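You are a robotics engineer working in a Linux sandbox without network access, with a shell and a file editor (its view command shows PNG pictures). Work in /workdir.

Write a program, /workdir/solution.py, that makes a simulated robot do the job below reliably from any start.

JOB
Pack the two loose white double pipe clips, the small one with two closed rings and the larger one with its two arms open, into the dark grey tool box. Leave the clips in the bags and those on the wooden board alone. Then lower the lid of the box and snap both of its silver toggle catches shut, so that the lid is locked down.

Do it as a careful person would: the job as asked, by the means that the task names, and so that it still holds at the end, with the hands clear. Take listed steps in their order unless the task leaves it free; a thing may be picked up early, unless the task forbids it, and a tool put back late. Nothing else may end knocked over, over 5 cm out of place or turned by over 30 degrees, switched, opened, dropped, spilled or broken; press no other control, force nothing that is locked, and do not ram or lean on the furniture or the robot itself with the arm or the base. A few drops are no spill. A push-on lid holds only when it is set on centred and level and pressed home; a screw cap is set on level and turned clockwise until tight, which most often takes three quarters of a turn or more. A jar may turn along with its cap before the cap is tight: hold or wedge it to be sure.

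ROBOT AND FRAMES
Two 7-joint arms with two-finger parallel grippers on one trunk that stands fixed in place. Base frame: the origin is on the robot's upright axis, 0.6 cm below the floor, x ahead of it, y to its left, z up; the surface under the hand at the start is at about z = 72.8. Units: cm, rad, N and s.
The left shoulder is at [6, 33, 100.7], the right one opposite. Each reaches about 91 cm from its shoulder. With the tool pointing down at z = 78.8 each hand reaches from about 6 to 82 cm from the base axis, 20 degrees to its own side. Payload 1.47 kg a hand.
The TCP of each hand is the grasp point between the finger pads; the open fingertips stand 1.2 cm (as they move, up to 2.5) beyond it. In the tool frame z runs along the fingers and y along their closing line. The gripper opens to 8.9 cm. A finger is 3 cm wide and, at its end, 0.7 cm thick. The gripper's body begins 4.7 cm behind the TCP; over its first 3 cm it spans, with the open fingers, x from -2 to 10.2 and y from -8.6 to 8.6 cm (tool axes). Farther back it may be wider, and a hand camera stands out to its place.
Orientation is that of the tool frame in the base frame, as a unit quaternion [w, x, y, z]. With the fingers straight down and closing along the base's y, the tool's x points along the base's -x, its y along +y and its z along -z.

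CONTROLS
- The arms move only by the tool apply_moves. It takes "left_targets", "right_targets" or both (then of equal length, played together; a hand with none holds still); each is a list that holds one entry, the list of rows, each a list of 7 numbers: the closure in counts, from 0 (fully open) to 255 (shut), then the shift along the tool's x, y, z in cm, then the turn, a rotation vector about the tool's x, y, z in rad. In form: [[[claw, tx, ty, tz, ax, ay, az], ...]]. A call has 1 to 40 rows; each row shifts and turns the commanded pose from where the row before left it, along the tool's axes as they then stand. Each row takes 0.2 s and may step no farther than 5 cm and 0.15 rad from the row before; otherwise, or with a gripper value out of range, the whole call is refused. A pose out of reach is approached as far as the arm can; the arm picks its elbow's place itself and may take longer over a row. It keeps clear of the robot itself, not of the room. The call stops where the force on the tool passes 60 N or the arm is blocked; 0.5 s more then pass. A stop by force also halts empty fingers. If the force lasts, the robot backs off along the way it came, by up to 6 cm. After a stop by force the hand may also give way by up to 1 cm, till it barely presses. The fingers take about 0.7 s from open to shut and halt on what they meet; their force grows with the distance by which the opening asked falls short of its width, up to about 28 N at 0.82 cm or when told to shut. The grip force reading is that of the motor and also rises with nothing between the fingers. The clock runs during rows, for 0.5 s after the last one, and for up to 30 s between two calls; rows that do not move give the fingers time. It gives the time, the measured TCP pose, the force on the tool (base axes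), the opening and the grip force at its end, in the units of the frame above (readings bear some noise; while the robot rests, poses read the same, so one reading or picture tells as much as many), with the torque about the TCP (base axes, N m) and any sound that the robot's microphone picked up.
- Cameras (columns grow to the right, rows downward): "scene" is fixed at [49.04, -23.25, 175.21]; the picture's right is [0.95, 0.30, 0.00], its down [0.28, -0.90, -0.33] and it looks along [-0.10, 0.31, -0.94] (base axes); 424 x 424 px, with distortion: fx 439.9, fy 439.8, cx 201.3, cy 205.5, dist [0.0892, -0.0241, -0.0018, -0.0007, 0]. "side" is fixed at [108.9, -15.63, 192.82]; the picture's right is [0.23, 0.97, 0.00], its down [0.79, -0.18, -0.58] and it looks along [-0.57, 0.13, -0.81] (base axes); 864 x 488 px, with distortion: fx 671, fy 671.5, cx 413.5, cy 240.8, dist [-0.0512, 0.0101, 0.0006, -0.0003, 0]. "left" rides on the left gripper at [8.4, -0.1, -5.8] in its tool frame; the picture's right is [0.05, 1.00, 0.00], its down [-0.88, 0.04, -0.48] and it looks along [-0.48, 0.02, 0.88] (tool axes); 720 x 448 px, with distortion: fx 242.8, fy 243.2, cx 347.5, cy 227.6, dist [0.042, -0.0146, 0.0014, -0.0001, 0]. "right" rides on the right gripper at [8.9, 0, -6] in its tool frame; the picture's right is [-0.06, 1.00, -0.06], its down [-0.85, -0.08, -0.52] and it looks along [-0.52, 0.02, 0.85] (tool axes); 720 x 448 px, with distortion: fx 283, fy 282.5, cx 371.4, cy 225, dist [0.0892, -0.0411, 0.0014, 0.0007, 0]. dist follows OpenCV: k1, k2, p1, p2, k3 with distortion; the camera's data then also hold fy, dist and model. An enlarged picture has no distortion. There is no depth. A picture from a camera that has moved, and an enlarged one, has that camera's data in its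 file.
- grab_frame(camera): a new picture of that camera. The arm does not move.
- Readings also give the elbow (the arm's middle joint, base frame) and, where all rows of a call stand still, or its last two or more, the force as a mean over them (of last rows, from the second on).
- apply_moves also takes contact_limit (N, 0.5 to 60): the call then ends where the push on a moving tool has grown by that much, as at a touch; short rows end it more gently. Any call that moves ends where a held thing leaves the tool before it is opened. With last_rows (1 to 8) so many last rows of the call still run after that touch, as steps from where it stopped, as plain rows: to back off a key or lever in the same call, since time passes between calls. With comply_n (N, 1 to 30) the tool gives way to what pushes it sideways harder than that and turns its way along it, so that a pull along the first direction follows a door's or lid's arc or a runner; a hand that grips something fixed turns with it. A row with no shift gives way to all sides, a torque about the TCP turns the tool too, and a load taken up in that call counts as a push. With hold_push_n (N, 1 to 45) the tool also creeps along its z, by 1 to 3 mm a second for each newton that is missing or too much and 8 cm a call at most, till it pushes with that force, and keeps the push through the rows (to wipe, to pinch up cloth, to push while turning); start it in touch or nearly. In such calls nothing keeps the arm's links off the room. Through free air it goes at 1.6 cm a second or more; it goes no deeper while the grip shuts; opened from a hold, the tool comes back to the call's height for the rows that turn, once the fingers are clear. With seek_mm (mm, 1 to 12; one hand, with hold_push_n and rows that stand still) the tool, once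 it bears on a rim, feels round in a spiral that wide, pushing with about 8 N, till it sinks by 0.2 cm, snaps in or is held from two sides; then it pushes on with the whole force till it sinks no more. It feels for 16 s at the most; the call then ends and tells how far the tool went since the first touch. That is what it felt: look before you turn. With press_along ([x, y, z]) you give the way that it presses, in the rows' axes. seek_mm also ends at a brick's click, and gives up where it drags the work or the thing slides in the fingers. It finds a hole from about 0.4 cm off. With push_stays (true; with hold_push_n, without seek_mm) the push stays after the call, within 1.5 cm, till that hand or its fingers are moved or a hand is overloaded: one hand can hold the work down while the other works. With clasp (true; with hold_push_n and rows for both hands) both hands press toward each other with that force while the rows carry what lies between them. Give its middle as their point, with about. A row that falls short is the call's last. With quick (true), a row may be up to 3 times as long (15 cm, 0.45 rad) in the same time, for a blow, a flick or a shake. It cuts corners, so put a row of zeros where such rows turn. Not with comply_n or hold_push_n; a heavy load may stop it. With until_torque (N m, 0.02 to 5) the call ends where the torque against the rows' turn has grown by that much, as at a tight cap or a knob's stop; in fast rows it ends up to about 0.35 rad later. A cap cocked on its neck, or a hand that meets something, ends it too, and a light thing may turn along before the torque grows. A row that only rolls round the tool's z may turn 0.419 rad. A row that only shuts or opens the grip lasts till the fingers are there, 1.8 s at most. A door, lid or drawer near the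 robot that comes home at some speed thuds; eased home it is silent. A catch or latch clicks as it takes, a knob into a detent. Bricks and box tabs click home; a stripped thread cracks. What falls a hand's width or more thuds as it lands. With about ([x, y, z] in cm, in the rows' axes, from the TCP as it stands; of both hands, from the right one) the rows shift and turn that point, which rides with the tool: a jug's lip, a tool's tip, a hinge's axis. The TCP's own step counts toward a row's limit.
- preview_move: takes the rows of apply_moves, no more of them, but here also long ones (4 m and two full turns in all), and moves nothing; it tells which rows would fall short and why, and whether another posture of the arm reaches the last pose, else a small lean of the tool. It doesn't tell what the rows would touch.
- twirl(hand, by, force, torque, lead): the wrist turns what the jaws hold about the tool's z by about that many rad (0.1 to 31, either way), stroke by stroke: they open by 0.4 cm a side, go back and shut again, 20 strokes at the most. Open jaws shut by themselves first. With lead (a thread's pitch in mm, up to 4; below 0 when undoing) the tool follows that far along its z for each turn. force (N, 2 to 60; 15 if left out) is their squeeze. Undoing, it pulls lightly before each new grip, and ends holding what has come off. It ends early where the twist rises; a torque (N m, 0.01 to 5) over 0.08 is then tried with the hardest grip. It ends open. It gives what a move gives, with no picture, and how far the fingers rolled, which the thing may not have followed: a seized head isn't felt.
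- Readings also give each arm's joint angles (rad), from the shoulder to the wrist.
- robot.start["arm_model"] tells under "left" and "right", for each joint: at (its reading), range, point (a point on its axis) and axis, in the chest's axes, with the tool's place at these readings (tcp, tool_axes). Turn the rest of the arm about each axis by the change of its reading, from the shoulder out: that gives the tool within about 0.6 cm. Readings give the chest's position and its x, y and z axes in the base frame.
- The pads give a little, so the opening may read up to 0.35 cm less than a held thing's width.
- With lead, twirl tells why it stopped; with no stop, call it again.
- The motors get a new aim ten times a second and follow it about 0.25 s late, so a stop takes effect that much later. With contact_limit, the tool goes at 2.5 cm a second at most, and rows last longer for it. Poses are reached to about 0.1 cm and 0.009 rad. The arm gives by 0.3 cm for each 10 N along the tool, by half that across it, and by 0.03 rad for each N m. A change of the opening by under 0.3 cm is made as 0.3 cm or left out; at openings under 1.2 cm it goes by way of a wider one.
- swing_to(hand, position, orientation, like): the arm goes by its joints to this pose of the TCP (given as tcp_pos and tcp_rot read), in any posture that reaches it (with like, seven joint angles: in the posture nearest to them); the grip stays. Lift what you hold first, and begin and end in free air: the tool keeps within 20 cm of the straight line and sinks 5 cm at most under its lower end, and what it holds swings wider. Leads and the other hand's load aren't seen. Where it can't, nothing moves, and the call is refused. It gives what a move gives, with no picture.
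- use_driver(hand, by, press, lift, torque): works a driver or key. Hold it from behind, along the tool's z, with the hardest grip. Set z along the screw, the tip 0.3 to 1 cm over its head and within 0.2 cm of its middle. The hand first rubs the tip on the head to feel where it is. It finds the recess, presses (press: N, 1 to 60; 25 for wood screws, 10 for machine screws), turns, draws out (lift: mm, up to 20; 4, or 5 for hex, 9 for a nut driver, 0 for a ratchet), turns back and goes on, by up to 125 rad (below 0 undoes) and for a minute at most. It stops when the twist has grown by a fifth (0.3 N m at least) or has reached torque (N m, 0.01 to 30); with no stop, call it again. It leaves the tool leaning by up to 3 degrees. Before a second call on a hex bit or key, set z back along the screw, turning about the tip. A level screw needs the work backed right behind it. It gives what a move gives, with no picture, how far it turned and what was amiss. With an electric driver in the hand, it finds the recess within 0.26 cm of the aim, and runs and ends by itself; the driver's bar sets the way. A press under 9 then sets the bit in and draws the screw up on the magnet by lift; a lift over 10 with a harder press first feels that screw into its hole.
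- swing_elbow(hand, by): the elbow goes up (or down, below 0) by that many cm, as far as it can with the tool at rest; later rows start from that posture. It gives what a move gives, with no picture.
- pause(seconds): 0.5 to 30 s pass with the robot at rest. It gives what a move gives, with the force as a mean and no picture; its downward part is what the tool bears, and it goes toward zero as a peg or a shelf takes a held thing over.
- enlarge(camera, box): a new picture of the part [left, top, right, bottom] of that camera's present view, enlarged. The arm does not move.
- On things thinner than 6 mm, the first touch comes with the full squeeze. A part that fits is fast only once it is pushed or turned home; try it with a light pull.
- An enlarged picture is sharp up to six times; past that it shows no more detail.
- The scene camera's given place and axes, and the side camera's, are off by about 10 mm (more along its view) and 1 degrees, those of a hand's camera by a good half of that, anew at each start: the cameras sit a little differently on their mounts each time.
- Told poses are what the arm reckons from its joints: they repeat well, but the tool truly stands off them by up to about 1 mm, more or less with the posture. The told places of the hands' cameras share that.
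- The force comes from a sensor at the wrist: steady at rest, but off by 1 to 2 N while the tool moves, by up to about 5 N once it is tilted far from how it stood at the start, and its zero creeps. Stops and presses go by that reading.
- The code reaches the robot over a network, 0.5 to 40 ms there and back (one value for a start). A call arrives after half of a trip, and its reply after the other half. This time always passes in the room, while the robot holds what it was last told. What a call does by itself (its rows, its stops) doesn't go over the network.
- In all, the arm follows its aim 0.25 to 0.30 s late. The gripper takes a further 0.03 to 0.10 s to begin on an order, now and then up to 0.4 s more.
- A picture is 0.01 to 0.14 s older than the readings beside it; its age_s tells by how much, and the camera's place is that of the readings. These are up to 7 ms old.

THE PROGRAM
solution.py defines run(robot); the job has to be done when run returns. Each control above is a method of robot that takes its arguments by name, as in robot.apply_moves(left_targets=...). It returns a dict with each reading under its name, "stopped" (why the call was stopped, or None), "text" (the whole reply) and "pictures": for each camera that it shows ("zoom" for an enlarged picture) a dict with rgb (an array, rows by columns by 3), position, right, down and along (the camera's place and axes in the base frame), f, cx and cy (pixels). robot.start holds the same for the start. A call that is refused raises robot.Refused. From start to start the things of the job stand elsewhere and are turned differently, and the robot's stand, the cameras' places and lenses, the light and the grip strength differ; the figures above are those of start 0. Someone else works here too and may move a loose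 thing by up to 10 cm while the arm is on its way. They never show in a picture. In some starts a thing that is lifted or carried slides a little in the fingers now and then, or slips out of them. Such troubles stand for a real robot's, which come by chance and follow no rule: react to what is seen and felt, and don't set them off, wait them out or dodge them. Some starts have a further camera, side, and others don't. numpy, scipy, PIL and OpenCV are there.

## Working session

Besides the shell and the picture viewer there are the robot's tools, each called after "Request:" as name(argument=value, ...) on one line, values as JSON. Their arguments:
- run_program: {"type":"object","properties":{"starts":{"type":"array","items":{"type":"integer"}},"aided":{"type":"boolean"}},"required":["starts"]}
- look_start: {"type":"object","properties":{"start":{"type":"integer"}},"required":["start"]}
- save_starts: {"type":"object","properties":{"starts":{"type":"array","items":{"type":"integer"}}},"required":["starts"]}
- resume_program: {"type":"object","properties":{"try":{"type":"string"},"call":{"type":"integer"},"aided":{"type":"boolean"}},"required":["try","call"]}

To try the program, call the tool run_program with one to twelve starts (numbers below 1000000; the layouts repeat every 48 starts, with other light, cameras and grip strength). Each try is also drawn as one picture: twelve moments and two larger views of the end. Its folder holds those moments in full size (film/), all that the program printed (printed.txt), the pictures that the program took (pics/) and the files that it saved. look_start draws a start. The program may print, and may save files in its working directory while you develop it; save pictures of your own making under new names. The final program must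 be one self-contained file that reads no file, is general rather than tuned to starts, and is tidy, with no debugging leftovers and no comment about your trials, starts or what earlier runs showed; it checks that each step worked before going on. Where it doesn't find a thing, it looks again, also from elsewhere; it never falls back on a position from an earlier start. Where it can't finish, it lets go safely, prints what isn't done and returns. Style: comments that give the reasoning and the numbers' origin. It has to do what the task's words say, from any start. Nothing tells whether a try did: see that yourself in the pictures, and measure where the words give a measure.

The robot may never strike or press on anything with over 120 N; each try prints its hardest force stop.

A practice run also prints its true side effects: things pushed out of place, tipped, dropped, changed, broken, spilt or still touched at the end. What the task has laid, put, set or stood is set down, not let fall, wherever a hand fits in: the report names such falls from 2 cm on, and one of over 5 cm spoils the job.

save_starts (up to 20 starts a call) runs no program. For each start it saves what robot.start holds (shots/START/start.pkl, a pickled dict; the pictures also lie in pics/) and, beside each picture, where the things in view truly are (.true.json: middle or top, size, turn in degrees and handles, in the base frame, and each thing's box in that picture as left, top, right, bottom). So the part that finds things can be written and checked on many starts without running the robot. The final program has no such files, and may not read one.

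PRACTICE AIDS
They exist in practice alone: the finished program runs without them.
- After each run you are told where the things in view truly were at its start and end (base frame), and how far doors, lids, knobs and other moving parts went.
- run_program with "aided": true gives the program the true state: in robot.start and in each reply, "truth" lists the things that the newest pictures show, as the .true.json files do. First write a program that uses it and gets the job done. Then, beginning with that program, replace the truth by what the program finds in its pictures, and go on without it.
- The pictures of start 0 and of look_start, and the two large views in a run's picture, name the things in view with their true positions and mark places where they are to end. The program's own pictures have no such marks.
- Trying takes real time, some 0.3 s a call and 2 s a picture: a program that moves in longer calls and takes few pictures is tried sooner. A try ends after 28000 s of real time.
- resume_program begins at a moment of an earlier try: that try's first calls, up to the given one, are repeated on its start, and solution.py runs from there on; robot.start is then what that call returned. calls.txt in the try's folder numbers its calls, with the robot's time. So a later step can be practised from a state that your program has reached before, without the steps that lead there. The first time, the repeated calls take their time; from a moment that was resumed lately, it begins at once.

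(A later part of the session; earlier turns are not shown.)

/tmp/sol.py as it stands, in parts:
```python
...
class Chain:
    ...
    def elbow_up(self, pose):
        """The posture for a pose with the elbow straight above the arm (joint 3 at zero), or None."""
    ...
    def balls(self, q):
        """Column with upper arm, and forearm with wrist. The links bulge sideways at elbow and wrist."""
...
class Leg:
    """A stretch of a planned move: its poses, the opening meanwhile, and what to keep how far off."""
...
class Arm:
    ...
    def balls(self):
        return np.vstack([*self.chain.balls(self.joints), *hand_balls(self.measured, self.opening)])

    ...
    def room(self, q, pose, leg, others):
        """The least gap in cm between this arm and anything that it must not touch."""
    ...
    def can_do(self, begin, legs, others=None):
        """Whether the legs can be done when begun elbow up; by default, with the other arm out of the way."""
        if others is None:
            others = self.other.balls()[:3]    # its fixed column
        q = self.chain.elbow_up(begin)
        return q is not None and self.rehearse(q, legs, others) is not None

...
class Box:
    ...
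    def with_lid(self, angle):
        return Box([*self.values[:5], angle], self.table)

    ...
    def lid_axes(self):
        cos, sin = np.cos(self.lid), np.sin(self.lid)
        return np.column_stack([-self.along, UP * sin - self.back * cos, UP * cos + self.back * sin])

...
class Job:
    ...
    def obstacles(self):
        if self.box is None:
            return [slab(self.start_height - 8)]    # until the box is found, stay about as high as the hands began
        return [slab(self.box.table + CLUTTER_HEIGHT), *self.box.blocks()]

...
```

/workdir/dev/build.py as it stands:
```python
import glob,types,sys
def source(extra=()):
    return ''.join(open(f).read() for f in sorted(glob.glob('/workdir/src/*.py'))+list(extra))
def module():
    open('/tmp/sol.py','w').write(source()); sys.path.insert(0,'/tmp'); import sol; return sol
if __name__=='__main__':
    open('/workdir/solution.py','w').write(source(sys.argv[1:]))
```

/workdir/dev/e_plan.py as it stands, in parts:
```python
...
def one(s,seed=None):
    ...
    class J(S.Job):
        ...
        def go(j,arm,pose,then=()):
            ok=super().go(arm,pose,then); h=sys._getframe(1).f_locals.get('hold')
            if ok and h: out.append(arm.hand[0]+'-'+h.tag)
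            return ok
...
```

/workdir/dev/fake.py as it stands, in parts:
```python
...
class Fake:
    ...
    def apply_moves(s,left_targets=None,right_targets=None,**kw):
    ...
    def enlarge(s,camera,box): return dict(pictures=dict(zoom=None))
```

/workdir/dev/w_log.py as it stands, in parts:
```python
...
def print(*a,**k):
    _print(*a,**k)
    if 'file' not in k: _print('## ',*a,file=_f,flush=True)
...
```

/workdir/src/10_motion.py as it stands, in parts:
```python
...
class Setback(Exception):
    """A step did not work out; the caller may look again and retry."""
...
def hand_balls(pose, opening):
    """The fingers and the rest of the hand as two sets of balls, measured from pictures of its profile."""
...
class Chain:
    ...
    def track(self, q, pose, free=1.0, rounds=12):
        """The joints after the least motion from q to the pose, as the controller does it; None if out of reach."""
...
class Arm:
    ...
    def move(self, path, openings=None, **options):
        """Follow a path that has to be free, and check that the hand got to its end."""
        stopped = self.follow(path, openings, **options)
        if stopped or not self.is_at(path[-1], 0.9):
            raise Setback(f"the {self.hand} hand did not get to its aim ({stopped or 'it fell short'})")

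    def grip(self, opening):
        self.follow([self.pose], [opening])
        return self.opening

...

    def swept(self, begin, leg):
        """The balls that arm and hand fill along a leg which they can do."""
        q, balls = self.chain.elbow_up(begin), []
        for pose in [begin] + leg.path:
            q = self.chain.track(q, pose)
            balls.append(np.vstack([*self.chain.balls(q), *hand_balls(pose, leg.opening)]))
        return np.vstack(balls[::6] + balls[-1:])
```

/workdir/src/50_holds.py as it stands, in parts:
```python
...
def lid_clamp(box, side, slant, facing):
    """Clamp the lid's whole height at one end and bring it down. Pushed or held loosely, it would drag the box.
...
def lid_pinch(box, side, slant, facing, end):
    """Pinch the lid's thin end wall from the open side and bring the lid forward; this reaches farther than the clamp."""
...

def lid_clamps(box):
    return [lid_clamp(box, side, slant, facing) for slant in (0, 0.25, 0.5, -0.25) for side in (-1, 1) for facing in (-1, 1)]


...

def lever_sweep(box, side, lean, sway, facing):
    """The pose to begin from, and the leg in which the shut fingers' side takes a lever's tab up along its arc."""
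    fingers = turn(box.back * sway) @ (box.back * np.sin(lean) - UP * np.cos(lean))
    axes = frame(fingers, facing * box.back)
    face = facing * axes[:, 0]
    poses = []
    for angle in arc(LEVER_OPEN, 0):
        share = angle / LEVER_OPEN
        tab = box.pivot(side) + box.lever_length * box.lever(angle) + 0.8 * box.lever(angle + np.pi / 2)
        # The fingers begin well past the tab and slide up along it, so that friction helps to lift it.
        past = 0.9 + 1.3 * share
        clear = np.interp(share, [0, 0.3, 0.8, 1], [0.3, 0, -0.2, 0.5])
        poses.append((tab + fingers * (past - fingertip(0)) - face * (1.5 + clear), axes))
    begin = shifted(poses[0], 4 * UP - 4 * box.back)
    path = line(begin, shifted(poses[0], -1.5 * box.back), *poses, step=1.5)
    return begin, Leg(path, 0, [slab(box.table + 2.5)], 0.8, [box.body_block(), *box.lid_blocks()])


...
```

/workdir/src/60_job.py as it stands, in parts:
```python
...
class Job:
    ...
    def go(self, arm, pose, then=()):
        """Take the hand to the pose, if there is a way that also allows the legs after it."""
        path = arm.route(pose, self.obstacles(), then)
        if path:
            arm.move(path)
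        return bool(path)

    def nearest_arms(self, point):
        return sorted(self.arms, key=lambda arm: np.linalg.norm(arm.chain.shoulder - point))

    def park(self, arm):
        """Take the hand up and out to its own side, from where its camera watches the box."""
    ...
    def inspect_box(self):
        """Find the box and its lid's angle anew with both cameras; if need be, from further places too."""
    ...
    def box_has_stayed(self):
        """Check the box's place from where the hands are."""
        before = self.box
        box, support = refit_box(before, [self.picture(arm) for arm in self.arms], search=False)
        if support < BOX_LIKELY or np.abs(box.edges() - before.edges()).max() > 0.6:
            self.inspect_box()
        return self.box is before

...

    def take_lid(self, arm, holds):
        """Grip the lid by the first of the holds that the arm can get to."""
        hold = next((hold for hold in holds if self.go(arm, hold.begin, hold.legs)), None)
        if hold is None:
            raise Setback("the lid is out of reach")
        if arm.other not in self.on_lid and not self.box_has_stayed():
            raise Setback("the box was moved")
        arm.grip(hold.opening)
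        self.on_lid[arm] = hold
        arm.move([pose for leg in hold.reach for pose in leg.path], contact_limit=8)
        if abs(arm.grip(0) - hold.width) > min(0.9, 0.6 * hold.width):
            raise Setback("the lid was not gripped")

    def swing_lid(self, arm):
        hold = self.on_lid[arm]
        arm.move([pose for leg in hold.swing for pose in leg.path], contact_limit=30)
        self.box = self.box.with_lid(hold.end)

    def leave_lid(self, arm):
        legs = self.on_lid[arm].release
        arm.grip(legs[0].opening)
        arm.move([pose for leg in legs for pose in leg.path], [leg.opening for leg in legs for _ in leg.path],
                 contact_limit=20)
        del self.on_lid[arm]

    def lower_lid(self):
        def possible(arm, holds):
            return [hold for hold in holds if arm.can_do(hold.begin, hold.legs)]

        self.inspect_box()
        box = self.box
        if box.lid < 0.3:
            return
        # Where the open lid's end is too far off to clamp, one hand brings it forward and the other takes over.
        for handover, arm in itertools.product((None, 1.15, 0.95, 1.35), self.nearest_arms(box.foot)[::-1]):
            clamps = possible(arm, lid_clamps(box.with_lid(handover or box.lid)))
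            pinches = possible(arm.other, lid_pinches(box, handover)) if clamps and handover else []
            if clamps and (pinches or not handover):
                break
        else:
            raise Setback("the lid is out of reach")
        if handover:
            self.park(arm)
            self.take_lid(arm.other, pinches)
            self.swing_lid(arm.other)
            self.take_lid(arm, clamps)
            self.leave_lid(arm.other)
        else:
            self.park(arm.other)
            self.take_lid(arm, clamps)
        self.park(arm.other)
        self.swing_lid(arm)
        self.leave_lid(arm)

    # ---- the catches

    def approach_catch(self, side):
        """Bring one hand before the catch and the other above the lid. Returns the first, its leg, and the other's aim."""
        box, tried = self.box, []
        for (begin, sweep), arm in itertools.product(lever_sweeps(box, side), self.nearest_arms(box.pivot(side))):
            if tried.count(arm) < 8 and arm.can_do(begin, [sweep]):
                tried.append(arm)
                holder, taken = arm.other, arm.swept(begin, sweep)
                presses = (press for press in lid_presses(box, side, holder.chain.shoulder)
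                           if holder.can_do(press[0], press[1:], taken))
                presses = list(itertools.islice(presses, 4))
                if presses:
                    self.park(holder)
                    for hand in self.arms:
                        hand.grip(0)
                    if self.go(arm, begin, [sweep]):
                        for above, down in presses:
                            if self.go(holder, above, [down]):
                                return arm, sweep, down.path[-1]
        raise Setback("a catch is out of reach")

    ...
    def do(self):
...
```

View /workdir/start0/pics/000_side.png

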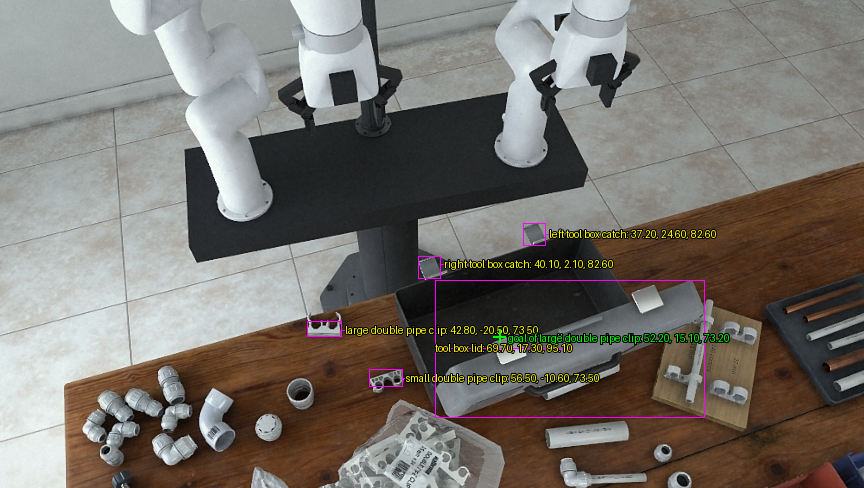

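```bash
cd /workdir && python3 - <<'E'
import re
p='src/50_holds.py'; s=open(p).read()
a=s.index('def lid_clamps(box):'); b=s.index('def lever_sweep(box')
s=s[:a]+'''def lid_clamps(box, sides):
    return [lid_clamp(box, side, slant, facing)
            for slant in (0, 0.25, 0.5, -0.25) for side in sides for facing in (-1, 1)]


def lid_pinches(box, side, end):
    return [lid_pinch(box, side, slant, facing, end) for slant in (0.6, 0.4, 0.2) for facing in (1, -1)]


'''+s[b:]
open(p,'w').write(s)
p='src/60_job.py'; s=open(p).read()
s=s.replace('''            clamps = possible(arm, lid_clamps(box.with_lid(handover or box.lid)))
            pinches = possible(arm.other, lid_pinches(box, handover)) if clamps and handover else []
''','''            own_end = np.sign(arm.chain.shoulder[1] * box.lid_axes[1, 0])
            clamps = possible(arm, lid_clamps(box.with_lid(handover), [own_end]) if handover else lid_clamps(box, (-1, 1)))
            pinches = possible(arm.other, lid_pinches(box, -own_end, handover)) if clamps and handover else []
''')
open(p,'w').write(s)
E
time python3 dev/e_plan.py 2>&1 | cut -c1-200
```

```text
0 [52. 15.] 7 r0.2 r0.0 d12 r-clamp(-1.0,0.0,-1.0) l(0.6,-0.0)h0.28,0.1,0.0 r(0.5,-0.0)h0.28,-0.1,0.2 T162 cpu6
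1 [55. 16.] 2 r0.0 r0.2 d10 r-clamp(-1.0,0.0,-1.0) l(0.6,-0.0)h0.28,0.1,0.2 r(0.5,-0.3)h0.28,0.1,0.2 T163 cpu10
2 [56. 15.] 8 r0.0 r0.0 d10 l-clamp(1.0,0.0,1.0) l(0.6,0.0)h0.28,0.1,0.0 r(0.6,0.0)h0.28,0.1,0.5 T151 cpu5
3 [47.  5.] 4 r0.0 r0.0 d11 r-clamp(-1.0,0.0,-1.0) l(0.5,0.0)h0.28,0.1,0.0 r(0.6,-0.2)h0.28,0.1,0.0 T154 cpu7
4 [49. 13.] -5 r0.0 r0.0 d10 r-clamp(-1.0,0.0,-1.0) l(0.6,0.0)h0.28,0.1,0.0 r(0.4,-0.3)h0.28,0.1,0.2 T159 cpu10
5 [52. 18.] -3 r0.0 r0.0 d11 r-clamp(-1.0,0.0,-1.0) r(0.6,0.0)h0.28,0.1,0.0 r(0.5,-0.3)h0.28,0.0,0.5 T133 cpu6
6 [59. 11.] 15 r0.0 r0.2 d11 l-clamp(1.0,0.0,1.0) l(0.6,0.0)h0.28,0.1,0.2 r(0.6,0.0)h0.28,0.1,0.0 T150 cpu6
7 [50. -6.] 156 r0.0 r0.0 d11 l-clamp(-1.0,0.0,-1.0) r(0.1,0.3)h0.28,0.1,0.0 r(0.5,0.0)h0.28,0.1,0.0 T149 cpu5
8 [59. 20.] 11 r0.0 r1.0 d10 l-pinch(1.0,0.6,1.0,1.15) r-clamp(-1.0,0.0,-1.0) r(0.6,0.0)h0.28,0.1,0.2 r(0.6,0.0)h0.28,-0.1,0.5 T152 cpu6
9 [58.  0.] -6 r0.0 r0.0 d10 r-clamp(-1.0,0.0,-1.0) r(0.6,0.0)h0.28,0.1,0.2 r(0.6,0.0)h0.28,0.1,0.0 T137 cpu5
10 [52.  9.] -2 r0.0 r0.0 d11 r-clamp(-1.0,0.0,-1.0) r(0.6,-0.0)h0.28,0.1,0.0 r(0.5,-0.0)h0.28,0.0,0.5 T151 cpu8
11 [55. 15.] 3 r0.0 r0.0 d10 r-clamp(-1.0,0.0,-1.0) l(0.6,0.0)h0.28,0.1,0.2 r(0.5,0.0)h0.28,0.0,0.5 T152 cpu8
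12 [58. 12.] -3 r0.0 r0.0 d11 r-clamp(-1.0,0.0,-1.0) r(0.6,0.0)h0.28,0.1,0.2 r(0.5,0.0)h0.28,-0.1,0.2 T139 cpu6
13 [58.  6.] -3 r0.0 r0.0 d11 r-clamp(-1.0,0.0,-1.0) r(0.6,-0.0)h0.28,0.1,0.2 r(0.6,-0.0)h0.28,0.1,0.2 T132 cpu5
14 [60.  8.] 12 r0.0 r0.0 d11 l-clamp(1.0,0.0,1.0) r(0.6,0.0)h0.28,0.1,0.2 r(0.6,0.0)h0.28,0.1,0.0 T166 cpu10
15 [51. -1.] -1 r0.0 r0.0 d11 l-clamp(1.0,0.0,1.0) l(0.6,0.0)h0.28,0.1,0.0 r(0.6,0.0)h0.28,0.1,0.0 T169 cpu6
16 [60. 16.] 7 r0.0 r0.0 d11 l-pinch(1.0,0.6,-1.0,1.15) r-clamp(-1.0,0.0,-1.0) l(0.6,0.0)h0.28,0.1,0.2 r(0.6,0.0)h0.28,0.1,0.0 T168 cpu7
17 [62.  3.] -4 r0.0 r0.0 d12 r-clamp(-1.0,0.0,-1.0) r(0.6,0.0)h0.28,0.1,0.2 l(0.6,0.0)h0.28,0.1,0.5 T135 cpu3
18 [60.  1.] 9 r0.0 r0.0 d12 l-clamp(1.0,0.0,1.0) l(0.6,0.0)h0.28,0.1,0.0 l(0.6,0.0)h0.28,0.1,0.2 T139 cpu5
19 [49. 28.] 10 r0.0 r0.0 d10 r-clamp(-1.0,0.0,-1.0) r(0.6,0.0)h0.28,0.1,0.0 r(0.1,-0.3)h0.28,0.1,0.0 T138 cpu5
20 [53. 13.] 6 r0.0 r0.0 d10 r-clamp(-1.0,0.0,-1.0) l(0.6,0.0)h0.28,0.1,0.0 r(0.6,0.0)h0.28,0.1,0.2 T163 cpu6
21 [55. 16.] 6 r0.0 r0.0 d12 !!the lid is out of reach r(0.6,0.0)h0.28,0.1,0.2 r(0.6,-0.2)h0.28,0.1,0.5 T127 cpu9
22 [58. 12.] 6 r0.0 r0.0 d11 r-pinch(-1.0,0.6,1.0,1.15) l-clamp(1.0,0.0,1.0) r(0.6,0.0)h0.28,0.1,0.2 r(0.6,0.0)h0.28,0.1,0.5 T171 cpu6
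23 [50. 13.] -0 r0.0 r0.0 d11 r-clamp(-1.0,0.0,-1.0) l(0.6,0.0)h0.28,0.1,0.0 l(0.0,-0.3)h0.20,0.1,0.5 T166 cpu11
24 [55. 12.] -2 r0.0 r0.0 d11 r-clamp(-1.0,0.0,-1.0) l(0.6,0.0)h0.28,0.1,0.0 r(0.5,0.0)h0.28,0.0,0.2 T144 cpu4
25 [53. 15.] -7 r0.0 r0.0 d12 r-clamp(-1.0,0.0,-1.0) r(0.6,0.0)h0.28,0.1,0.0 r(0.4,0.0)h0.28,0.0,0.2 T156 cpu10
26 [51. -1.] 12 r0.0 r1.0 d12 l-clamp(1.0,0.0,1.0) l(0.6,0.0)h0.28,0.0,0.2 l(0.6,0.0)h0.28,0.1,0.0 T148 cpu5
27 [53. 37.] 14 r0.6 r0.6 d3 l-pinch(1.0,0.6,1.0,1.15) r-clamp(-1.0,0.0,-1.0) r(0.6,-0.0)h0.28,0.1,0.0 r(0.4,-0.5)h0.28,0.1,0.2 T149 cpu6
28 [53. 14.] 2 r0.0 r0.0 d11 r-clamp(-1.0,0.0,-1.0) l(0.6,0.0)h0.28,0.1,0.0 r(0.5,-0.3)h0.28,0.1,0.2 T159 cpu10
29 [53. 21.] 7 r0.0 r0.0 d11 r-pinch(-1.0,0.6,1.0,1.15) l-clamp(1.0,0.0,1.0) l(0.6,0.0)h0.28,0.1,0.2 r(0.6,-0.4)h0.28,0.1,0.5 T157 cpu7
30 [60.  8.] 1 r0.0 r0.0 d12 !!the lid is out of reach r(0.6,0.0)h0.28,0.1,0.2 r(0.6,0.0)h0.28,0.0,0.5 T131 cpu6
31 [61.  2.] -5 r0.0 r0.0 d10 r-clamp(-1.0,0.0,-1.0) r(0.6,0.0)h0.28,0.1,0.2 r(0.6,0.0)h0.28,0.1,0.0 T147 cpu5
32 [62. 10.] 6 r0.0 r0.0 d10 l-clamp(1.0,0.0,1.0) r(0.6,0.0)h0.28,0.1,0.2 r(0.6,0.0)h0.28,0.1,0.0 T146 cpu5
33 [56. 14.] 6 r0.0 r0.0 d12 l-clamp(1.0,0.0,1.0) l(0.6,0.0)h0.28,0.1,0.0 r(0.6,0.0)h0.28,0.1,0.2 T158 cpu5
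34 [50.  2.] 176 r0.0 r0.2 d12 l-clamp(-1.0,0.0,-1.0) l(0.0,0.0)h0.28,0.1,0.5 r(0.0,0.0)h0.28,0.1,0.5 T134 cpu7
35 [66. 12.] 1 r0.0 r0.0 d11 l-pinch(1.0,0.6,1.0,1.15) r-clamp(-1.0,0.0,-1.0) r(0.6,0.0)h0.28,0.1,0.5 r(0.6,0.0)h0.28,0.1,0.5 T140 cpu3
1000 [53.  8.] -12 r0.0 r0.0 d11 r-clamp(-1.0,0.0,-1.0) r(0.6,0.0)h0.28,0.1,0.0 r(0.5,0.0)h0.28,0.0,0.2 T154 cpu11
real	2m5.719s
user	3m59.910s
sys	0m1.774s
```

```bash
cd /workdir && cat > /tmp/t.py <<'E'
import sys; sys.path.insert(0,'/workdir/dev')
import e_plan as E, numpy as np
S=E.S
_t=S.Job.take_lid
def t(j,arm,holds):
    for h in holds:
        oth=arm.other.balls()
        arr=S.Leg([h.begin],arm.opening,j.obstacles(),1.5)
        q=arm.chain.elbow_up(h.begin)
        print(arm.hand,h.tag,'arrival room %.2f'%arm.room(q,h.begin,arr,oth),'op',arm.opening,arm.can_do(h.begin,h.legs,oth),q)
    return _t(j,arm,holds)
S.Job.take_lid=t
for s in (21,30): print(E.one(s))
E
python3 /tmp/t.py
```

```text
left pinch(1.0,0.6,1.0,1.15) arrival room 3.20 op 8.9 True [-0.11 -0.06  0.    1.75  0.01  0.74 -0.02]
21 [55. 16.] 6 r0.0 r0.0 d12 !!the lid is out of reach r(0.6,0.0)h0.28,0.1,0.2 r(0.6,-0.2)h0.28,0.1,0.5 T127 cpu9
left pinch(1.0,0.2,1.0,1.15) arrival room 4.57 op 8.9 True [-0.01  0.01  0.    2.01 -0.28  0.01  0.28]
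left pinch(1.0,0.2,-1.0,1.15) arrival room 4.57 op 8.9 True [-0.01  0.01  0.    2.01 -0.28  0.01 -2.86]
30 [60.  8.] 1 r0.0 r0.0 d12 !!the lid is out of reach r(0.6,0.0)h0.28,0.1,0.2 r(0.6,0.0)h0.28,0.0,0.5 T131 cpu6
```

```bash
cd /workdir && python3 - <<'E'
p='src/60_job.py'; s=open(p).read()
a=s.index('    def take_lid(self'); b=s.index('    def swing_lid(self')
s=s[:a]+'''    def lid_plans(self):
        """Ways to lower the lid, each a list of turns: an arm with the holds that it may choose from.

        Where the open lid's end is too far off to clamp, one hand brings it forward and the other takes over;
        let go half way, the lid may fall.
        """
        def possible(arm, holds, others=None):
            return [hold for hold in holds if arm.can_do(hold.begin, hold.legs, others)]

        box, arms = self.box, self.nearest_arms(self.box.foot)[::-1]    # the farther arm has more room for its wrist
        for arm in arms:
            yield [(arm, possible(arm, lid_clamps(box, (-1, 1))))]
        for angle, arm in itertools.product((1.15, 0.95, 1.35), arms):
            own_end = np.sign(arm.chain.shoulder[1] * box.lid_axes[1, 0])
            clamps = possible(arm, lid_clamps(box.with_lid(angle), [own_end]))
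            for pinch in possible(arm.other, lid_pinches(box, -own_end, angle)) if clamps else []:
                taken = arm.other.swept(pinch.begin, pinch.reach + pinch.swing, only_last=True)
                yield [(arm.other, [pinch]), (arm, [hold for hold in clamps if arm.can_do(hold.begin, hold.reach, taken)])]

    def approach_lid(self, arm, holds):
        """Go to the beginning of the first of the holds that the arm can get to, and return that, or None."""
        return next((hold for hold in holds if self.go(arm, hold.begin, hold.legs)), None)

    def take_lid(self, arm, hold):
        arm.grip(hold.opening)
        self.on_lid[arm] = hold
        arm.move([pose for leg in hold.reach for pose in leg.path], contact_limit=8)
        if abs(arm.grip(0) - hold.width) > min(0.9, 0.6 * hold.width):
            raise Setback("the lid was not gripped")

'''+s[b:]
a=s.index('    def lower_lid(self'); b=s.index('    # ---- the catches')
s=s[:a]+'''    def lower_lid(self):
        self.inspect_box()
        if self.box.lid < 0.3:
            return
        for (arm, holds), *later in self.lid_plans():
            if holds and all(holds for _, holds in later):
                self.park(arm.other)
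                hold = self.approach_lid(arm, holds)
                if hold:
                    break
        else:
            raise Setback("the lid is out of reach")
        if not self.box_has_stayed():
            raise Setback("the box was moved")
        self.take_lid(arm, hold)
        self.swing_lid(arm)
        for arm, holds in later:
            hold = self.approach_lid(arm, holds)
            if hold is None:
                raise Setback("the second hand found no way to the lid")
            self.take_lid(arm, hold)
            self.leave_lid(arm.other)
            self.park(arm.other)
            self.swing_lid(arm)
        self.leave_lid(arm)

'''+s[b:]
s=s.replace("arm.swept(begin, sweep)","arm.swept(begin, [sweep])")
open(p,'w').write(s)
p='src/10_motion.py'; s=open(p).read()
a=s.index('    def swept(self')
s=s[:a]+'''    def swept(self, begin, legs, only_last=False):
        """The balls that arm and hand fill along legs which they can do."""
        q, balls = self.chain.elbow_up(begin), []
        for leg in legs:
            for pose in leg.path:
                q = self.chain.track(q, pose)
                balls.append(np.vstack([*self.chain.balls(q), *hand_balls(pose, leg.opening)]))
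        return balls[-1] if only_last else np.vstack(balls[::6] + balls[-1:])
'''
open(p,'w').write(s)
E
sed -i "s/h=sys._getframe(1).f_locals.get('hold')/h=sys._getframe(1).f_locals.get('hold')/" dev/e_plan.py
python3 dev/e_plan.py 8 16 21 22 27 29 30 35 | cut -c1-200; python3 dev/build.py dev/w_log.py
```

```text
8 [59. 20.] 11 r0.0 r1.0 d10 l-pinch(1.0,0.6,1.0,1.15) r-clamp(-1.0,0.0,-1.0) r(0.6,0.0)h0.28,0.1,0.2 r(0.5,0.0)h0.28,0.0,0.5 T154 cpu7
16 [60. 16.] 7 r0.0 r0.0 d11 l-pinch(1.0,0.6,-1.0,1.15) r-clamp(-1.0,0.0,-1.0) l(0.6,0.0)h0.28,0.1,0.2 r(0.6,0.0)h0.28,0.1,0.0 T168 cpu7
21 [55. 16.] 6 r0.0 r0.0 d12 r-pinch(-1.0,0.6,1.0,1.15) l-clamp(1.0,0.0,1.0) r(0.6,0.0)h0.28,0.1,0.2 r(0.5,-0.3)h0.28,0.1,0.2 T161 cpu11
22 [58. 12.] 6 r0.0 r0.0 d11 r-pinch(-1.0,0.6,1.0,1.15) l-clamp(1.0,0.0,1.0) r(0.6,0.0)h0.28,0.1,0.2 r(0.5,0.0)h0.28,0.1,0.2 T178 cpu6
27 [53. 37.] 14 r0.6 r0.6 d3 l-pinch(1.0,0.6,1.0,1.15) r-clamp(-1.0,0.0,-1.0) r(0.6,-0.0)h0.28,0.1,0.0 r(0.4,-0.5)h0.28,0.1,0.2 T149 cpu5
29 [53. 21.] 7 r0.0 r0.0 d11 r-pinch(-1.0,0.6,1.0,1.15) l-clamp(1.0,0.0,1.0) l(0.6,0.0)h0.28,0.1,0.2 r(0.6,-0.4)h0.28,0.1,0.5 T157 cpu8
30 [60.  8.] 1 r0.0 r0.0 d12 r-pinch(-1.0,0.6,1.0,1.15) l-clamp(1.0,0.0,1.0) r(0.6,0.0)h0.28,0.1,0.5 r(0.6,0.0)h0.28,0.0,0.5 T145 cpu5
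35 [66. 12.] 1 r0.0 r0.0 d11 l-pinch(1.0,0.6,1.0,1.15) r-clamp(-1.0,0.0,-1.0) r(0.6,0.0)h0.28,0.1,0.5 r(0.6,0.0)h0.28,0.1,0.5 T140 cpu3
```

Request:
run_program(starts=[0,35,7], aided=true)

```text
start 0: the program ran to its end; ended at 330 s after 162 calls; force stops 0; side effects: the hand isn't clear of tool box lid; picture: runs/011_start0/film.png
truly, at the start (base frame, cm): small double pipe clip middle [56.5, -10.6, 73.5], turned -84.0 degrees; tool box top [52.2, 15.1, 73.2], turned -83.0 degrees; large double pipe clip middle [42.8, -20.5, 73.5], turned 75.0 degrees; tool box lid middle [69.7, 17.3, 95.1], turned to 105.0 degrees (shut 0.0, open 105.0); left tool box catch middle [37.2, 24.6, 82.6], turned to 80.0 degrees (shut 0.0, open 80.0); right tool box catch middle [40.1, 2.1, 82.6], turned to 80.0 degrees (shut 0.0, open 80.0)
truly, at the end (base frame, cm): small double pipe clip middle [55.5, 10.8, 73.9], turned -112.0 degrees; tool box top [52.8, 15.1, 73.2], turned -81.0 degrees; large double pipe clip middle [51.9, 20.1, 73.9], turned -81.0 degrees; tool box lid middle [52.4, 15.1, 89.5], turned to -0.0 degrees (shut 0.0, open 105.0); left tool box catch middle [37.6, 24.2, 82.6], turned to 80.0 degrees (shut 0.0, open 80.0); right tool box catch middle [43.4, 2.1, 85.4], turned to 0.0 degrees (shut 0.0, open 80.0); small loose clip right lid middle [56.2, 8.6, 73.9], turned to -0.0 degrees (shut 0.0, open 150.0); tool box middle [52.8, 15.1, 79.0], turned -81.0 degrees; small loose clip left lid middle [57.5, 12.0, 73.9], turned to -0.0 degrees (shut 0.0, open 150.0); large loose clip right lid middle [54.7, 17.7, 73.9], turned to 70.0 degrees (shut 0.0, open 150.0); large clip jaw middle [52.9, 19.7, 73.9], turned to -5.0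 degrees (shut -5.0, open 20.0); large clip jaw middle [52.7, 20.9, 73.9], turned to -5.0 degrees (shut -5.0, open 20.0); large loose clip left lid middle [53.6, 23.8, 73.9], turned to 97.0 degrees (shut 0.0, open 150.0); clear pipe clip bag middle [74.6, -8.0, 75.8], turned -87.0 degrees; wide waste pipe middle [64.8, 24.8, 74.8], turned -82.0 degrees; small push-fit elbow collet middle [79.3, 17.1, 74.1], slid to -0.0 (shut 0.0, open 0.1)
truly, parts that move: tool box lid turns from 0 (shut) to 105 (open) degrees: 105 at the start, -0 to 105 on the way, -0 at the end; left tool box catch turns from 0 (shut) to 80 (open) degrees: 80 at the start, 80 to 80 on the way, 80 at the end; right tool box catch turns from 0 (shut) to 80 (open) degrees: 80 at the start, 0 to 80 on the way, 0 at the end; small loose clip right lid turns from 0 (shut) to 150 (open) degrees: -0 at the start, -0 to -0 on the way, -0 at the end; small loose clip left lid turns from 0 (shut) to 150 (open) degrees: -0 at the start, -0 to -0 on the way, -0 at the end; large loose clip right lid turns from 0 (shut) to 150 (open) degrees: 70 at the start, 70 to 70 on the way, 70 at the end; large clip jaw turns from -5 (shut) to 20 (open) degrees: -5 at the start, -5 to -5 on the way, -5 at the end; large clip jaw turns from -5 (shut) to 20 (open) degrees: -5 at the start, -5 to -5 on the way, -5 at the end
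Trying again: the right hand did not get to its aim (it fell short).
Trying again: the right hand did not get to its aim (it fell short).
Not finished: the right hand did not get to its aim (it fell short).

start 35: the program ran to its end; ended at 313 s after 153 calls; force stops 0; side effects: the hand isn't clear of tool box lid; picture: runs/011_start35/film.png
truly, at the start (base frame, cm): small double pipe clip middle [62.2, -33.2, 79.7], turned 60.0 degrees; tool box top [65.5, 12.2, 79.4], turned -90.0 degrees; large double pipe clip middle [53.3, -24.3, 79.8], turned 84.0 degrees; tool box lid middle [84.6, 12.3, 102.2], turned to 105.0 degrees (shut 0.0, open 105.0); left tool box catch middle [50.8, 24.6, 88.6], turned to 80.0 degrees (shut 0.0, open 80.0); right tool box catch middle [51.0, -0.5, 88.6], turned to 80.0 degrees (shut 0.0, open 80.0)
truly, at the end (base frame, cm): small double pipe clip middle [64.6, -0.4, 80.1], turned -28.0 degrees; tool box top [67.1, 11.1, 79.4], turned -88.0 degrees; large double pipe clip middle [64.3, 11.1, 80.2], turned -27.0 degrees; tool box lid middle [66.6, 11.0, 95.4], turned to -0.0 degrees (shut 0.0, open 105.0); left tool box catch middle [51.9, 23.0, 88.6], turned to 80.0 degrees (shut 0.0, open 80.0); right tool box catch middle [55.0, -1.9, 91.4], turned to 0.0 degrees (shut 0.0, open 80.0); small loose clip right lid middle [67.0, 0.0, 80.1], turned to -0.0 degrees (shut 0.0, open 150.0); small loose clip left lid middle [63.6, 1.9, 80.1], turned to -0.0 degrees (shut 0.0, open 150.0); tool box middle [67.1, 11.1, 85.1], turned -88.0 degrees; large loose clip right lid middle [68.2, 12.0, 80.2], turned to 70.0 degrees (shut 0.0, open 150.0); large clip jaw middle [65.3, 11.7, 80.2], turned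 to -5.0 degrees (shut -5.0, open 20.0); large clip jaw middle [64.2, 12.3, 80.2], turned to -5.0 degrees (shut -5.0, open 20.0); large loose clip left lid middle [62.2, 14.9, 80.2], turned to 97.0 degrees (shut 0.0, open 150.0); clear pipe clip bag middle [88.7, -15.6, 82.3], turned -92.0 degrees; wide waste pipe middle [82.5, 23.8, 81.2], turned -83.0 degrees; small push-fit elbow collet middle [98.1, 11.9, 80.5], slid to -0.0 (shut 0.0, open 0.1)
truly, parts that move: tool box lid turns from 0 (shut) to 105 (open) degrees: 105 at the start, -0 to 105 on the way, -0 at the end; left tool box catch turns from 0 (shut) to 80 (open) degrees: 80 at the start, 80 to 80 on the way, 80 at the end; right tool box catch turns from 0 (shut) to 80 (open) degrees: 80 at the start, 0 to 80 on the way, 0 at the end; small loose clip left lid turns from 0 (shut) to 150 (open) degrees: -0 at the start, -0 to -0 on the way, -0 at the end; small clip jaw turns from -5 (shut) to 20 (open) degrees: -5 at the start, -5 to -5 on the way, -5 at the end; small loose clip right lid turns from 0 (shut) to 150 (open) degrees: -0 at the start, -0 to -0 on the way, -0 at the end; large loose clip left lid turns from 0 (shut) to 150 (open) degrees: 97 at the start, 97 to 97 on the way, 97 at the end; large clip jaw turns from -5 (shut) to 20 (open) degrees: -5 at the start, -5 to -5 on the way, -5 at the end
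Trying again: the left hand did not get to its aim (it fell short).
Trying again: the left hand did not get to its aim (it fell short).
Not finished: the left hand did not get to its aim (it fell short).

start 7: the program ran to its end; ended at 290 s after 147 calls; force stops 0; side effects: small double pipe clip was let fall 4 cm into its place; picture: runs/011_start7/film.png
truly, at the start (base frame, cm): small double pipe clip middle [46.7, -33.6, 72.6], turned -91.0 degrees; tool box top [50.2, -5.7, 72.3], turned 66.0 degrees; large double pipe clip middle [61.9, -42.7, 72.7], turned -74.0 degrees; tool box lid middle [35.8, 0.6, 92.1], turned to 105.0 degrees (shut 0.0, open 105.0); left tool box catch middle [57.2, -19.7, 81.0], turned to 80.0 degrees (shut 0.0, open 80.0); right tool box catch middle [65.2, -1.3, 81.0], turned to 80.0 degrees (shut 0.0, open 80.0)
truly, at the end (base frame, cm): small double pipe clip middle [46.6, -14.7, 73.0], turned 112.0 degrees; tool box top [49.8, -6.4, 72.3], turned 63.0 degrees; large double pipe clip middle [49.4, -3.4, 73.1], turned 93.0 degrees; tool box lid middle [50.2, -6.6, 87.3], turned to -0.0 degrees (shut 0.0, open 105.0); left tool box catch middle [56.1, -20.8, 81.0], turned to 80.0 degrees (shut 0.0, open 80.0); right tool box catch middle [63.3, -1.9, 83.6], turned to 0.0 degrees (shut 0.0, open 80.0); wide waste pipe middle [69.6, 9.0, 73.9], turned -79.0 degrees; tool box middle [49.8, -6.4, 77.6], turned 63.0 degrees; large loose clip right lid middle [46.8, -0.7, 73.1], turned to 70.0 degrees (shut 0.0, open 150.0); large clip jaw middle [48.4, -2.9, 73.1], turned to -5.0 degrees (shut -5.0, open 20.0); large clip jaw middle [48.5, -4.1, 73.1], turned to -5.0 degrees (shut -5.0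, open 20.0); large loose clip left lid middle [47.4, -6.9, 73.1], turned to 97.0 degrees (shut 0.0, open 150.0); narrow waste pipe middle [84.1, 7.6, 73.6], turned -128.0 degrees; small loose clip right lid middle [44.6, -13.5, 73.0], turned to -0.0 degrees (shut 0.0, open 150.0); clear pipe clip bag middle [77.3, -25.9, 74.9], turned -98.0 degrees; small loose clip left lid middle [45.9, -16.9, 73.0], turned to -0.0 degrees (shut 0.0, open 150.0)
truly, parts that move: tool box lid turns from 0 (shut) to 105 (open) degrees: 105 at the start, -0 to 105 on the way, -0 at the end; left tool box catch turns from 0 (shut) to 80 (open) degrees: 80 at the start, 80 to 80 on the way, 80 at the end; right tool box catch turns from 0 (shut) to 80 (open) degrees: 80 at the start, 0 to 80 on the way, 0 at the end; small loose clip right lid turns from 0 (shut) to 150 (open) degrees: -0 at the start, -0 to -0 on the way, -0 at the end; small loose clip left lid turns from 0 (shut) to 150 (open) degrees: -0 at the start, -0 to -0 on the way, -0 at the end; small clip jaw turns from -5 (shut) to 20 (open) degrees: -5 at the start, -5 to -5 on the way, -5 at the end; large loose clip left lid turns from 0 (shut) to 150 (open) degrees: 97 at the start, 97 to 97 on the way, 97 at the end; large clip jaw turns from -5 (shut) to 20 (open) degrees: -5 at the start, -5 to -5 on the way, -5 at the end
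Trying again: the left hand did not get to its aim (it fell short).
Trying again: the left hand did not get to its aim (it fell short).
Not finished: the left hand did not get to its aim (it fell short).
```

```bash
cd /workdir && grep -n "snap" runs/011_start0/log.txt | head -1; awk '/lower_lid\/leave_lid/{f=1} f' runs/011_start0/log.txt | cut -c1-190 | head -75
```

```text
91:70 t150 snap/inspect_box/aim L 3 [ 36.72  32.56 118.89] F [ 0.3  0.1 -0.5] op 8.89   
68 t144 lower_lid/leave_lid/grip R 1 [49.67 -5.23 91.85] F [-1.5  1.  -4. ] op 6.12   lid=11.8
69 t149 lower_lid/leave_lid R 19 [49.44 -9.23 92.77] F [-0.4  0.1 -0.3] op 8.89  HEARD:click lid=-0.0
70 t150 snap/inspect_box/aim L 3 [ 36.72  32.56 118.89] F [ 0.3  0.1 -0.5] op 8.89   
71 t153 snap/inspect_box/aim R 9 [ 37.32  -7.88 116.63] F [-0.4 -0.4 -0.4] op 8.89   
72 snap/inspect_box/picture left 
73 snap/inspect_box/picture right 
   > refit_box [51.89 15.24  7.18 40.7  12.56  0.58] z72.84 sup 0.71 (1.2s)
74 t157 approach_catch/park/aim R 9 [ 34.34 -39.33 120.95] F [-0.3 -0.3 -0.4] op 8.89   
75 t158 approach_catch/park/raise_elbow R 0 [ 34.37 -39.24 121.01] F [-0.3  0.1  0.1] op 8.89   
76 t160 snap/approach_catch/grip L 1 [ 36.72  32.6  118.91] F [ 0.5  0.1 -0.3] op 0.0   
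77 t161 snap/approach_catch/grip R 1 [ 34.34 -39.27 121.01] F [-0.2  0.   0.1] op 0.0   
78 t163 approach_catch/park/aim L 3 [ 35.17  41.12 118.91] F [ 0.4  0.2 -0.1] op 0.0   
79 t164 snap/approach_catch/grip L 1 [ 35.18  41.11 118.91] F [ 0.3  0.  -0.3] op 0.0   
80 t164 snap/approach_catch/grip R 1 [ 34.34 -39.27 121.01] F [-0.2  0.   0. ] op 0.0   
81 t166 snap/approach_catch/grip L 1 [ 35.18  41.11 118.91] F [ 0.2  0.1 -0.2] op 0.0   
82 t167 snap/approach_catch/grip R 1 [ 34.34 -39.27 121.01] F [-0.3  0.1  0. ] op 0.0   
83 t175 snap/approach_catch L 35 [31.56  1.2  85.81] F [ 0.1  0.3 -0.8] op 0.0   
84 t180 snap/approach_catch R 17 [58.66  4.5  97.66] F [-0.3  0.1 -0.1] op 0.0   
   > approach_catch z [-0.    0.64 -0.76] holder [0.28 0.13 0.5 ] z [ 0.  0. -1.] (1.9s)
85 t185 snap/feel R 24 [58.69  4.55 93.34] F [-0.3 -0.1  0.9] op 0.0 STOP:the force on the tool changed by  
   > feel -0.03 (0.0s)
86 t186 snap/bear_down R 3 [58.7   4.56 93.33] F [-7.4 -6.9 24.8] op 0.0   
87 t193 snap L 26 [38.88  1.99 87.81] F [-6.2 -0.9 -0.5] op 0.0   S=54.7,10.7,73.9,-113.0,0 L=51.5,20.1,73.9,-83.0,0 cr=3.0
88 t194 snap L 1 [38.93  2.   87.82] F [-6.8 -1.3 -0.5] op 0.0   S=54.8,10.7,73.9,-113.0,0 B=52.2,15.1,-82.0,0 cr=2.9
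89 t195 snap L 1 [39.    2.   87.77] F [-9.4 -0.9 -0.4] op 0.0   cr=2.7
90 t195 snap L 1 [39.17  2.04 87.8 ] F [-7.4 -1.9 -0.5] op 0.0   B=52.3,15.1,-82.0,0 L=51.5,20.1,73.9,-82.0,0 cr=1.0
91 t196 snap L 1 [39.2   2.04 87.79] F [-9.4 -1.1 -0.4] op 0.0   cr=0.8
92 t197 snap L 1 [39.34  2.01 87.73] F [-9.1 -1.  -0.2] op 0.0  HEARD:click cr=0.5
93 t199 snap L 2 [35.98  1.71 89.94] F [ 0.1 -0.1 -0.3] op 0.0   cr=0.0
94 t201 snap R 2 [58.47  4.69 94.93] F [-0.2  0.   0.1] op 0.0   
##  Trying again: the right hand did not get to its aim (it fell short).
95 t203 let_go/grip L 1 [35.93  1.71 89.89] F [ 0.3  0.  -0.3] op 8.89   
96 t204 let_go/grip R 1 [58.49  4.68 94.92] F [-0.2  0.1  0. ] op 8.89   
97 t212 snap/inspect_box/aim L 32 [ 36.36  32.65 118.93] F [ 0.6  0.  -0.2] op 8.89   
98 t214 snap/inspect_box/aim R 10 [ 37.29  -7.69 116.7 ] F [-0.3  0.7 -0.5] op 8.89   
99 snap/inspect_box/picture left 
100 snap/inspect_box/picture right 
   > refit_box [51.99 15.28  7.49 40.71 12.58  0.39] z72.84 sup 0.73 (0.1s)
101 t217 approach_catch/park/aim R 9 [ 34.53 -39.5  120.95] F [-0.5  0.1 -0.1] op 8.89   
102 t218 approach_catch/park/raise_elbow R 0 [ 34.59 -39.42 120.98] F [-0.7  0.4 -0.2] op 8.89   
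103 t220 snap/approach_catch/grip L 1 [ 36.33  32.62 118.83] F [ 0.3 -0.1 -0.2] op 0.0   
104 t221 snap/approach_catch/grip R 1 [ 34.56 -39.43 120.98] F [-0.7  0.2 -0.2] op 0.0   
105 t223 approach_catch/park/aim L 3 [ 35.19  41.12 118.85] F [ 0.4 -0.1 -0.2] op 0.0   
106 t224 snap/approach_catch/grip L 1 [ 35.19  41.09 118.85] F [ 0.3  0.  -0.4] op 0.0   
107 t224 snap/approach_catch/grip R 1 [ 34.57 -39.42 120.98] F [-0.7  0.2  0.1] op 0.0   
108 t226 snap/approach_catch/grip L 1 [ 35.19  41.09 118.85] F [ 0.3  0.  -0.4] op 0.0   
109 t227 snap/approach_catch/grip R 1 [ 34.57 -39.42 120.98] F [-0.7  0.2 -0.1] op 0.0   
110 t234 snap/approach_catch L 35 [31.78  1.13 85.88] F [ 0.6  0.3 -0.3] op 0.0   
111 t238 snap/approach_catch R 17 [58.82  4.68 97.6 ] F [ 0.  -0.2  0.7] op 0.0   
   > approach_catch z [-0.    0.64 -0.76] holder [0.28 0.13 0.5 ] z [ 0.  0. -1.] (1.8s)
112 t244 snap/feel R 24 [58.81  4.64 93.34] F [-0.1  0.1  0.5] op 0.0 STOP:the force on the tool changed by  
   > feel -0.05 (0.0s)
113 t245 snap/bear_down R 3 [58.81  4.65 93.33] F [-7.3 -6.8 24.3] op 0.0   
114 t252 snap L 27 [39.17  2.13 87.94] F [-3.8 -0.4 -0.1] op 0.0   
115 t253 snap L 1 [39.18  2.13 87.93] F [-5.5 -0.7 -0.2] op 0.0   
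116 t254 snap L 1 [39.29  2.09 87.86] F [-6.1 -0.2 -0.3] op 0.0   S=54.9,10.7,73.9,-113.0,0
117 t254 snap L 1 [39.33  2.1  87.82] F [-6.9 -0.8 -0.2] op 0.0   
118 t255 snap L 1 [39.34  2.1  87.81] F [-8.7 -0.6 -0.3] op 0.0   
119 t256 snap L 1 [39.45  2.08 87.76] F [-10.1  -1.1  -0.3] op 0.0   
120 t257 snap L 1 [39.58  2.07 87.69] F [-9.9 -1.5 -0.3] op 0.0   B=52.4,15.1,-82.0,0 L=51.6,20.1,73.9,-82.0,0
121 t258 snap L 1 [39.62  2.06 87.67] F [-11.3  -1.7  -0.3] op 0.0   S=55.0,10.7,73.9,-113.0,0
122 t258 snap L 1 [39.63  2.06 87.67] F [-12.1  -1.2  -0.3] op 0.0   
123 t259 snap L 1 [39.69  2.06 87.63] F [-12.7  -2.2  -0.3] op 0.0   
124 t260 snap L 1 [39.8   2.05 87.59] F [-13.   -2.9  -0.8] op 0.0   S=55.0,10.8,73.9,-113.0,0
125 t261 snap L 1 [39.87  2.05 87.57] F [-14.2  -2.5  -0.3] op 0.0   S=55.1,10.8,73.9,-113.0,0 B=52.5,15.1,-82.0,0 L=51.7,20.1,73.9,-82.0,0
126 t262 snap L 1 [39.97  2.03 87.54] F [-15.   -2.8  -0.3] op 0.0   S=55.1,10.8,73.9,-112.0,0
127 t263 snap L 2 [36.94  1.83 89.92] F [ 0.2 -0.1 -0.4] op 0.0   
128 t264 snap R 2 [58.72  4.7  94.79] F [-0.2  0.4  0.3] op 0.0   
##  Trying again: the right hand did not get to its aim (it fell short).
129 t267 let_go/grip L 1 [36.98  1.84 89.89] F [ 0.2  0.1 -0.5] op 8.89   
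130 t268 let_go/grip R 1 [58.73  4.71 94.8 ] F [-0.1  0.3 -0.1] op 8.89   
131 t275 snap/inspect_box/aim L 33 [ 36.56  32.61 118.84] F [ 0.3 -0.1 -0.3] op 8.89   
132 t278 snap/inspect_box/aim R 10 [ 37.28  -7.64 116.67] F [-0.4  0.3 -0.7] op 8.89   
133 snap/inspect_box/picture left 
134 snap/inspect_box/picture right 
```

```bash
cd /workdir && awk '/approach_clip w/{f=1} f' runs/011_start7/log.txt | cut -c1-190 | head -40
```

```text
   > approach_clip w 2.60 cost 0.00 z [ 0.  0. -1.] x [-0. -1.  0.] (1.0s)
17 t38 pack/pick R 2 [ 46.94 -33.53  83.51] F [ 0.  -0.3  0.2] op 8.89   
18 pack/pick/picture right 
   > match_clips small flat [ 47.06 -33.58  72.11] yaw -90 len 6.3 like 0.82 con 0.81 (0.3s)
19 t40 pack/pick/grip R 1 [ 46.9  -33.52  83.5 ] F [ 0.1 -0.2  0. ] op 4.44   
20 t41 pack/pick/feel R 2 [ 46.97 -33.55  80.96] F [-0.1 -0.1  0. ] op 4.44   
21 t46 pack/pick/feel R 29 [ 46.95 -33.6   74.28] F [-0.3 -0.4  0.1] op 4.44 STOP:the force on the tool changed by  
   > feel -0.18 (0.0s)
22 t47 pack/pick R 1 [ 47.05 -33.6   74.66] F [-0.2  0.   0.1] op 4.44   
   > calibrate 71.94792196270885 (4.0s)
   > learn_table [ 50.16  -5.47 156.25  35.9   11.56 104.77] z71.93 sup 0.00 (4.1s)
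23 t52 pack/pick/grip R 1 [ 47.04 -33.59  74.65] F [-0.2 -0.1 -0.1] op 2.68   S=46.8,-33.5,72.6,-89.0,0
24 t54 pack/pick R 7 [ 46.97 -33.5   90.05] F [-0.3 -0.3 -0.5] op 2.64   S=46.7,-33.5,88.0,-89.0,0
25 t60 pack/set_down R 24 [ 47.52 -15.55  90.57] F [-0.3 -0.2 -0.2] op 2.64   S=47.8,-15.4,88.6,97.0,0
26 set_down/box_has_stayed/picture left 
27 set_down/box_has_stayed/picture right 
   > refit_box [ 50.08  -5.66 155.89  35.9   11.56 105.36] z71.93 sup 0.74 (0.1s)
28 t62 pack/set_down/feel R 4 [ 47.49 -15.6   81.56] F [-0.1 -0.2 -0.1] op 2.64   S=47.8,-15.4,79.5,97.0,0
29 t68 pack/set_down/feel R 37 [ 47.56 -15.54  75.02] F [-0.3 -0.3  0.3] op 2.64 STOP:the force on the tool changed by  S=47.8,-15.4,73.0,97.0,0
   > feel -0.05 (0.0s)
30 t68 pack/set_down R 1 [ 47.46 -15.59  75.13] F [-0.3 -0.2 -0.2] op 2.64   S=47.7,-15.4,73.1,97.0,0
31 t69 pack/set_down/grip R 1 [ 47.46 -15.59  75.13] F [-0.2 -0.2 -0.2] op 4.05   S=47.3,-14.8,73.2,119.0,1
32 t71 pack/set_down R 7 [ 47.32 -15.66  90.73] F [-0.2 -0.1  0.1] op 4.05   S=47.3,-14.1,73.0,115.0,0
33 t73 pack/set_down/grip R 1 [ 47.31 -15.67  90.65] F [-0.3 -0.4  0. ] op 8.84   
34 pack/set_down/picture right 
   > match_clips small flat [ 47.14 -14.34  72.35] yaw 115 len 6.0 like 0.90 con 0.69 (0.5s)
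35 t79 find_clip/look_down/aim R 16 [ 55.51 -42.11  91.74] F [-0.3 -0.1  0.3] op 8.84   
36 find_clip/look_down/picture right 
   > match_clips large flat [ 61.85 -42.7   71.93] yaw -75 len 6.5 like 0.96 con 0.87 (1.3s)
37 t84 pack/pick/approach_clip R 9 [ 61.63 -42.83  89.86] F [-0.2 -0.2  0. ] op 8.84   
   > approach_clip w 2.79 cost 0.00 z [ 0.  0. -1.] x [ 0.26 -0.97  0.  ] (0.9s)
38 t85 pack/pick R 2 [ 61.72 -42.81  83.34] F [-0.4  0.   0. ] op 8.84   
39 pack/pick/picture right 
   > match_clips large flat [ 61.99 -42.57  71.93] yaw -75 len 6.8 like 0.85 con 0.85 (0.4s)
40 t86 pack/pick/grip R 1 [ 61.67 -42.83  83.37] F [-0.4 -0.2 -0.2] op 4.51   
41 t88 pack/pick/feel R 2 [ 61.75 -42.83  80.76] F [-0.5 -0.3 -0.1] op 4.51   
42 t93 pack/pick/feel R 29 [ 61.78 -42.83  74.25] F [-0.6  0.   0.4] op 4.51 STOP:the force on the tool changed by  
   > feel 0.0 (0.0s)
43 t94 pack/pick R 1 [ 61.78 -42.67  74.62] F [-0.4 -0.1 -0.1] op 4.51   
44 t95 pack/pick/grip R 1 [ 61.78 -42.66  74.61] F [-0.4 -0.1 -0.1] op 2.75   L=61.8,-42.7,72.7,-75.0,0
```

```bash
cd /workdir && sed -n 26,34p runs/011_start7/calls.txt | cut -c1-200; cat > solution.py <<'E'
import numpy as np
def run(robot):
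    def show(tag,r):
        t=[t for t in r.get('truth',[]) if t['name']=='small double pipe clip']
        print(tag,r['right_tcp_pos'],r['right_opening'],r['right_force'],t and (t[0].get('centre'),t[0].get('yaw'),t[0].get('tilt')))
    def mv(c,dz,n=1):
        r=robot.apply_moves(right_targets=[[[c,0,0,-dz,0,0,0]]*n]); show((c,dz),r)
    pic=lambda: robot.enlarge(camera='right',box=[260,220,480,440])
    pic(); mv(139,0); pic()
    for i in range(3): mv(139,.67)
    pic()
    for i in range(3): mv(139,1.5)
    pic()
E
```

```text
26 60.0 s enlarge
27 60.1 s enlarge
28 61.6 s apply_moves
29 67.7 s apply_moves
30 68.4 s apply_moves
31 69.4 s apply_moves
32 71.3 s apply_moves
33 72.7 s apply_moves
34 72.7 s enlarge
```

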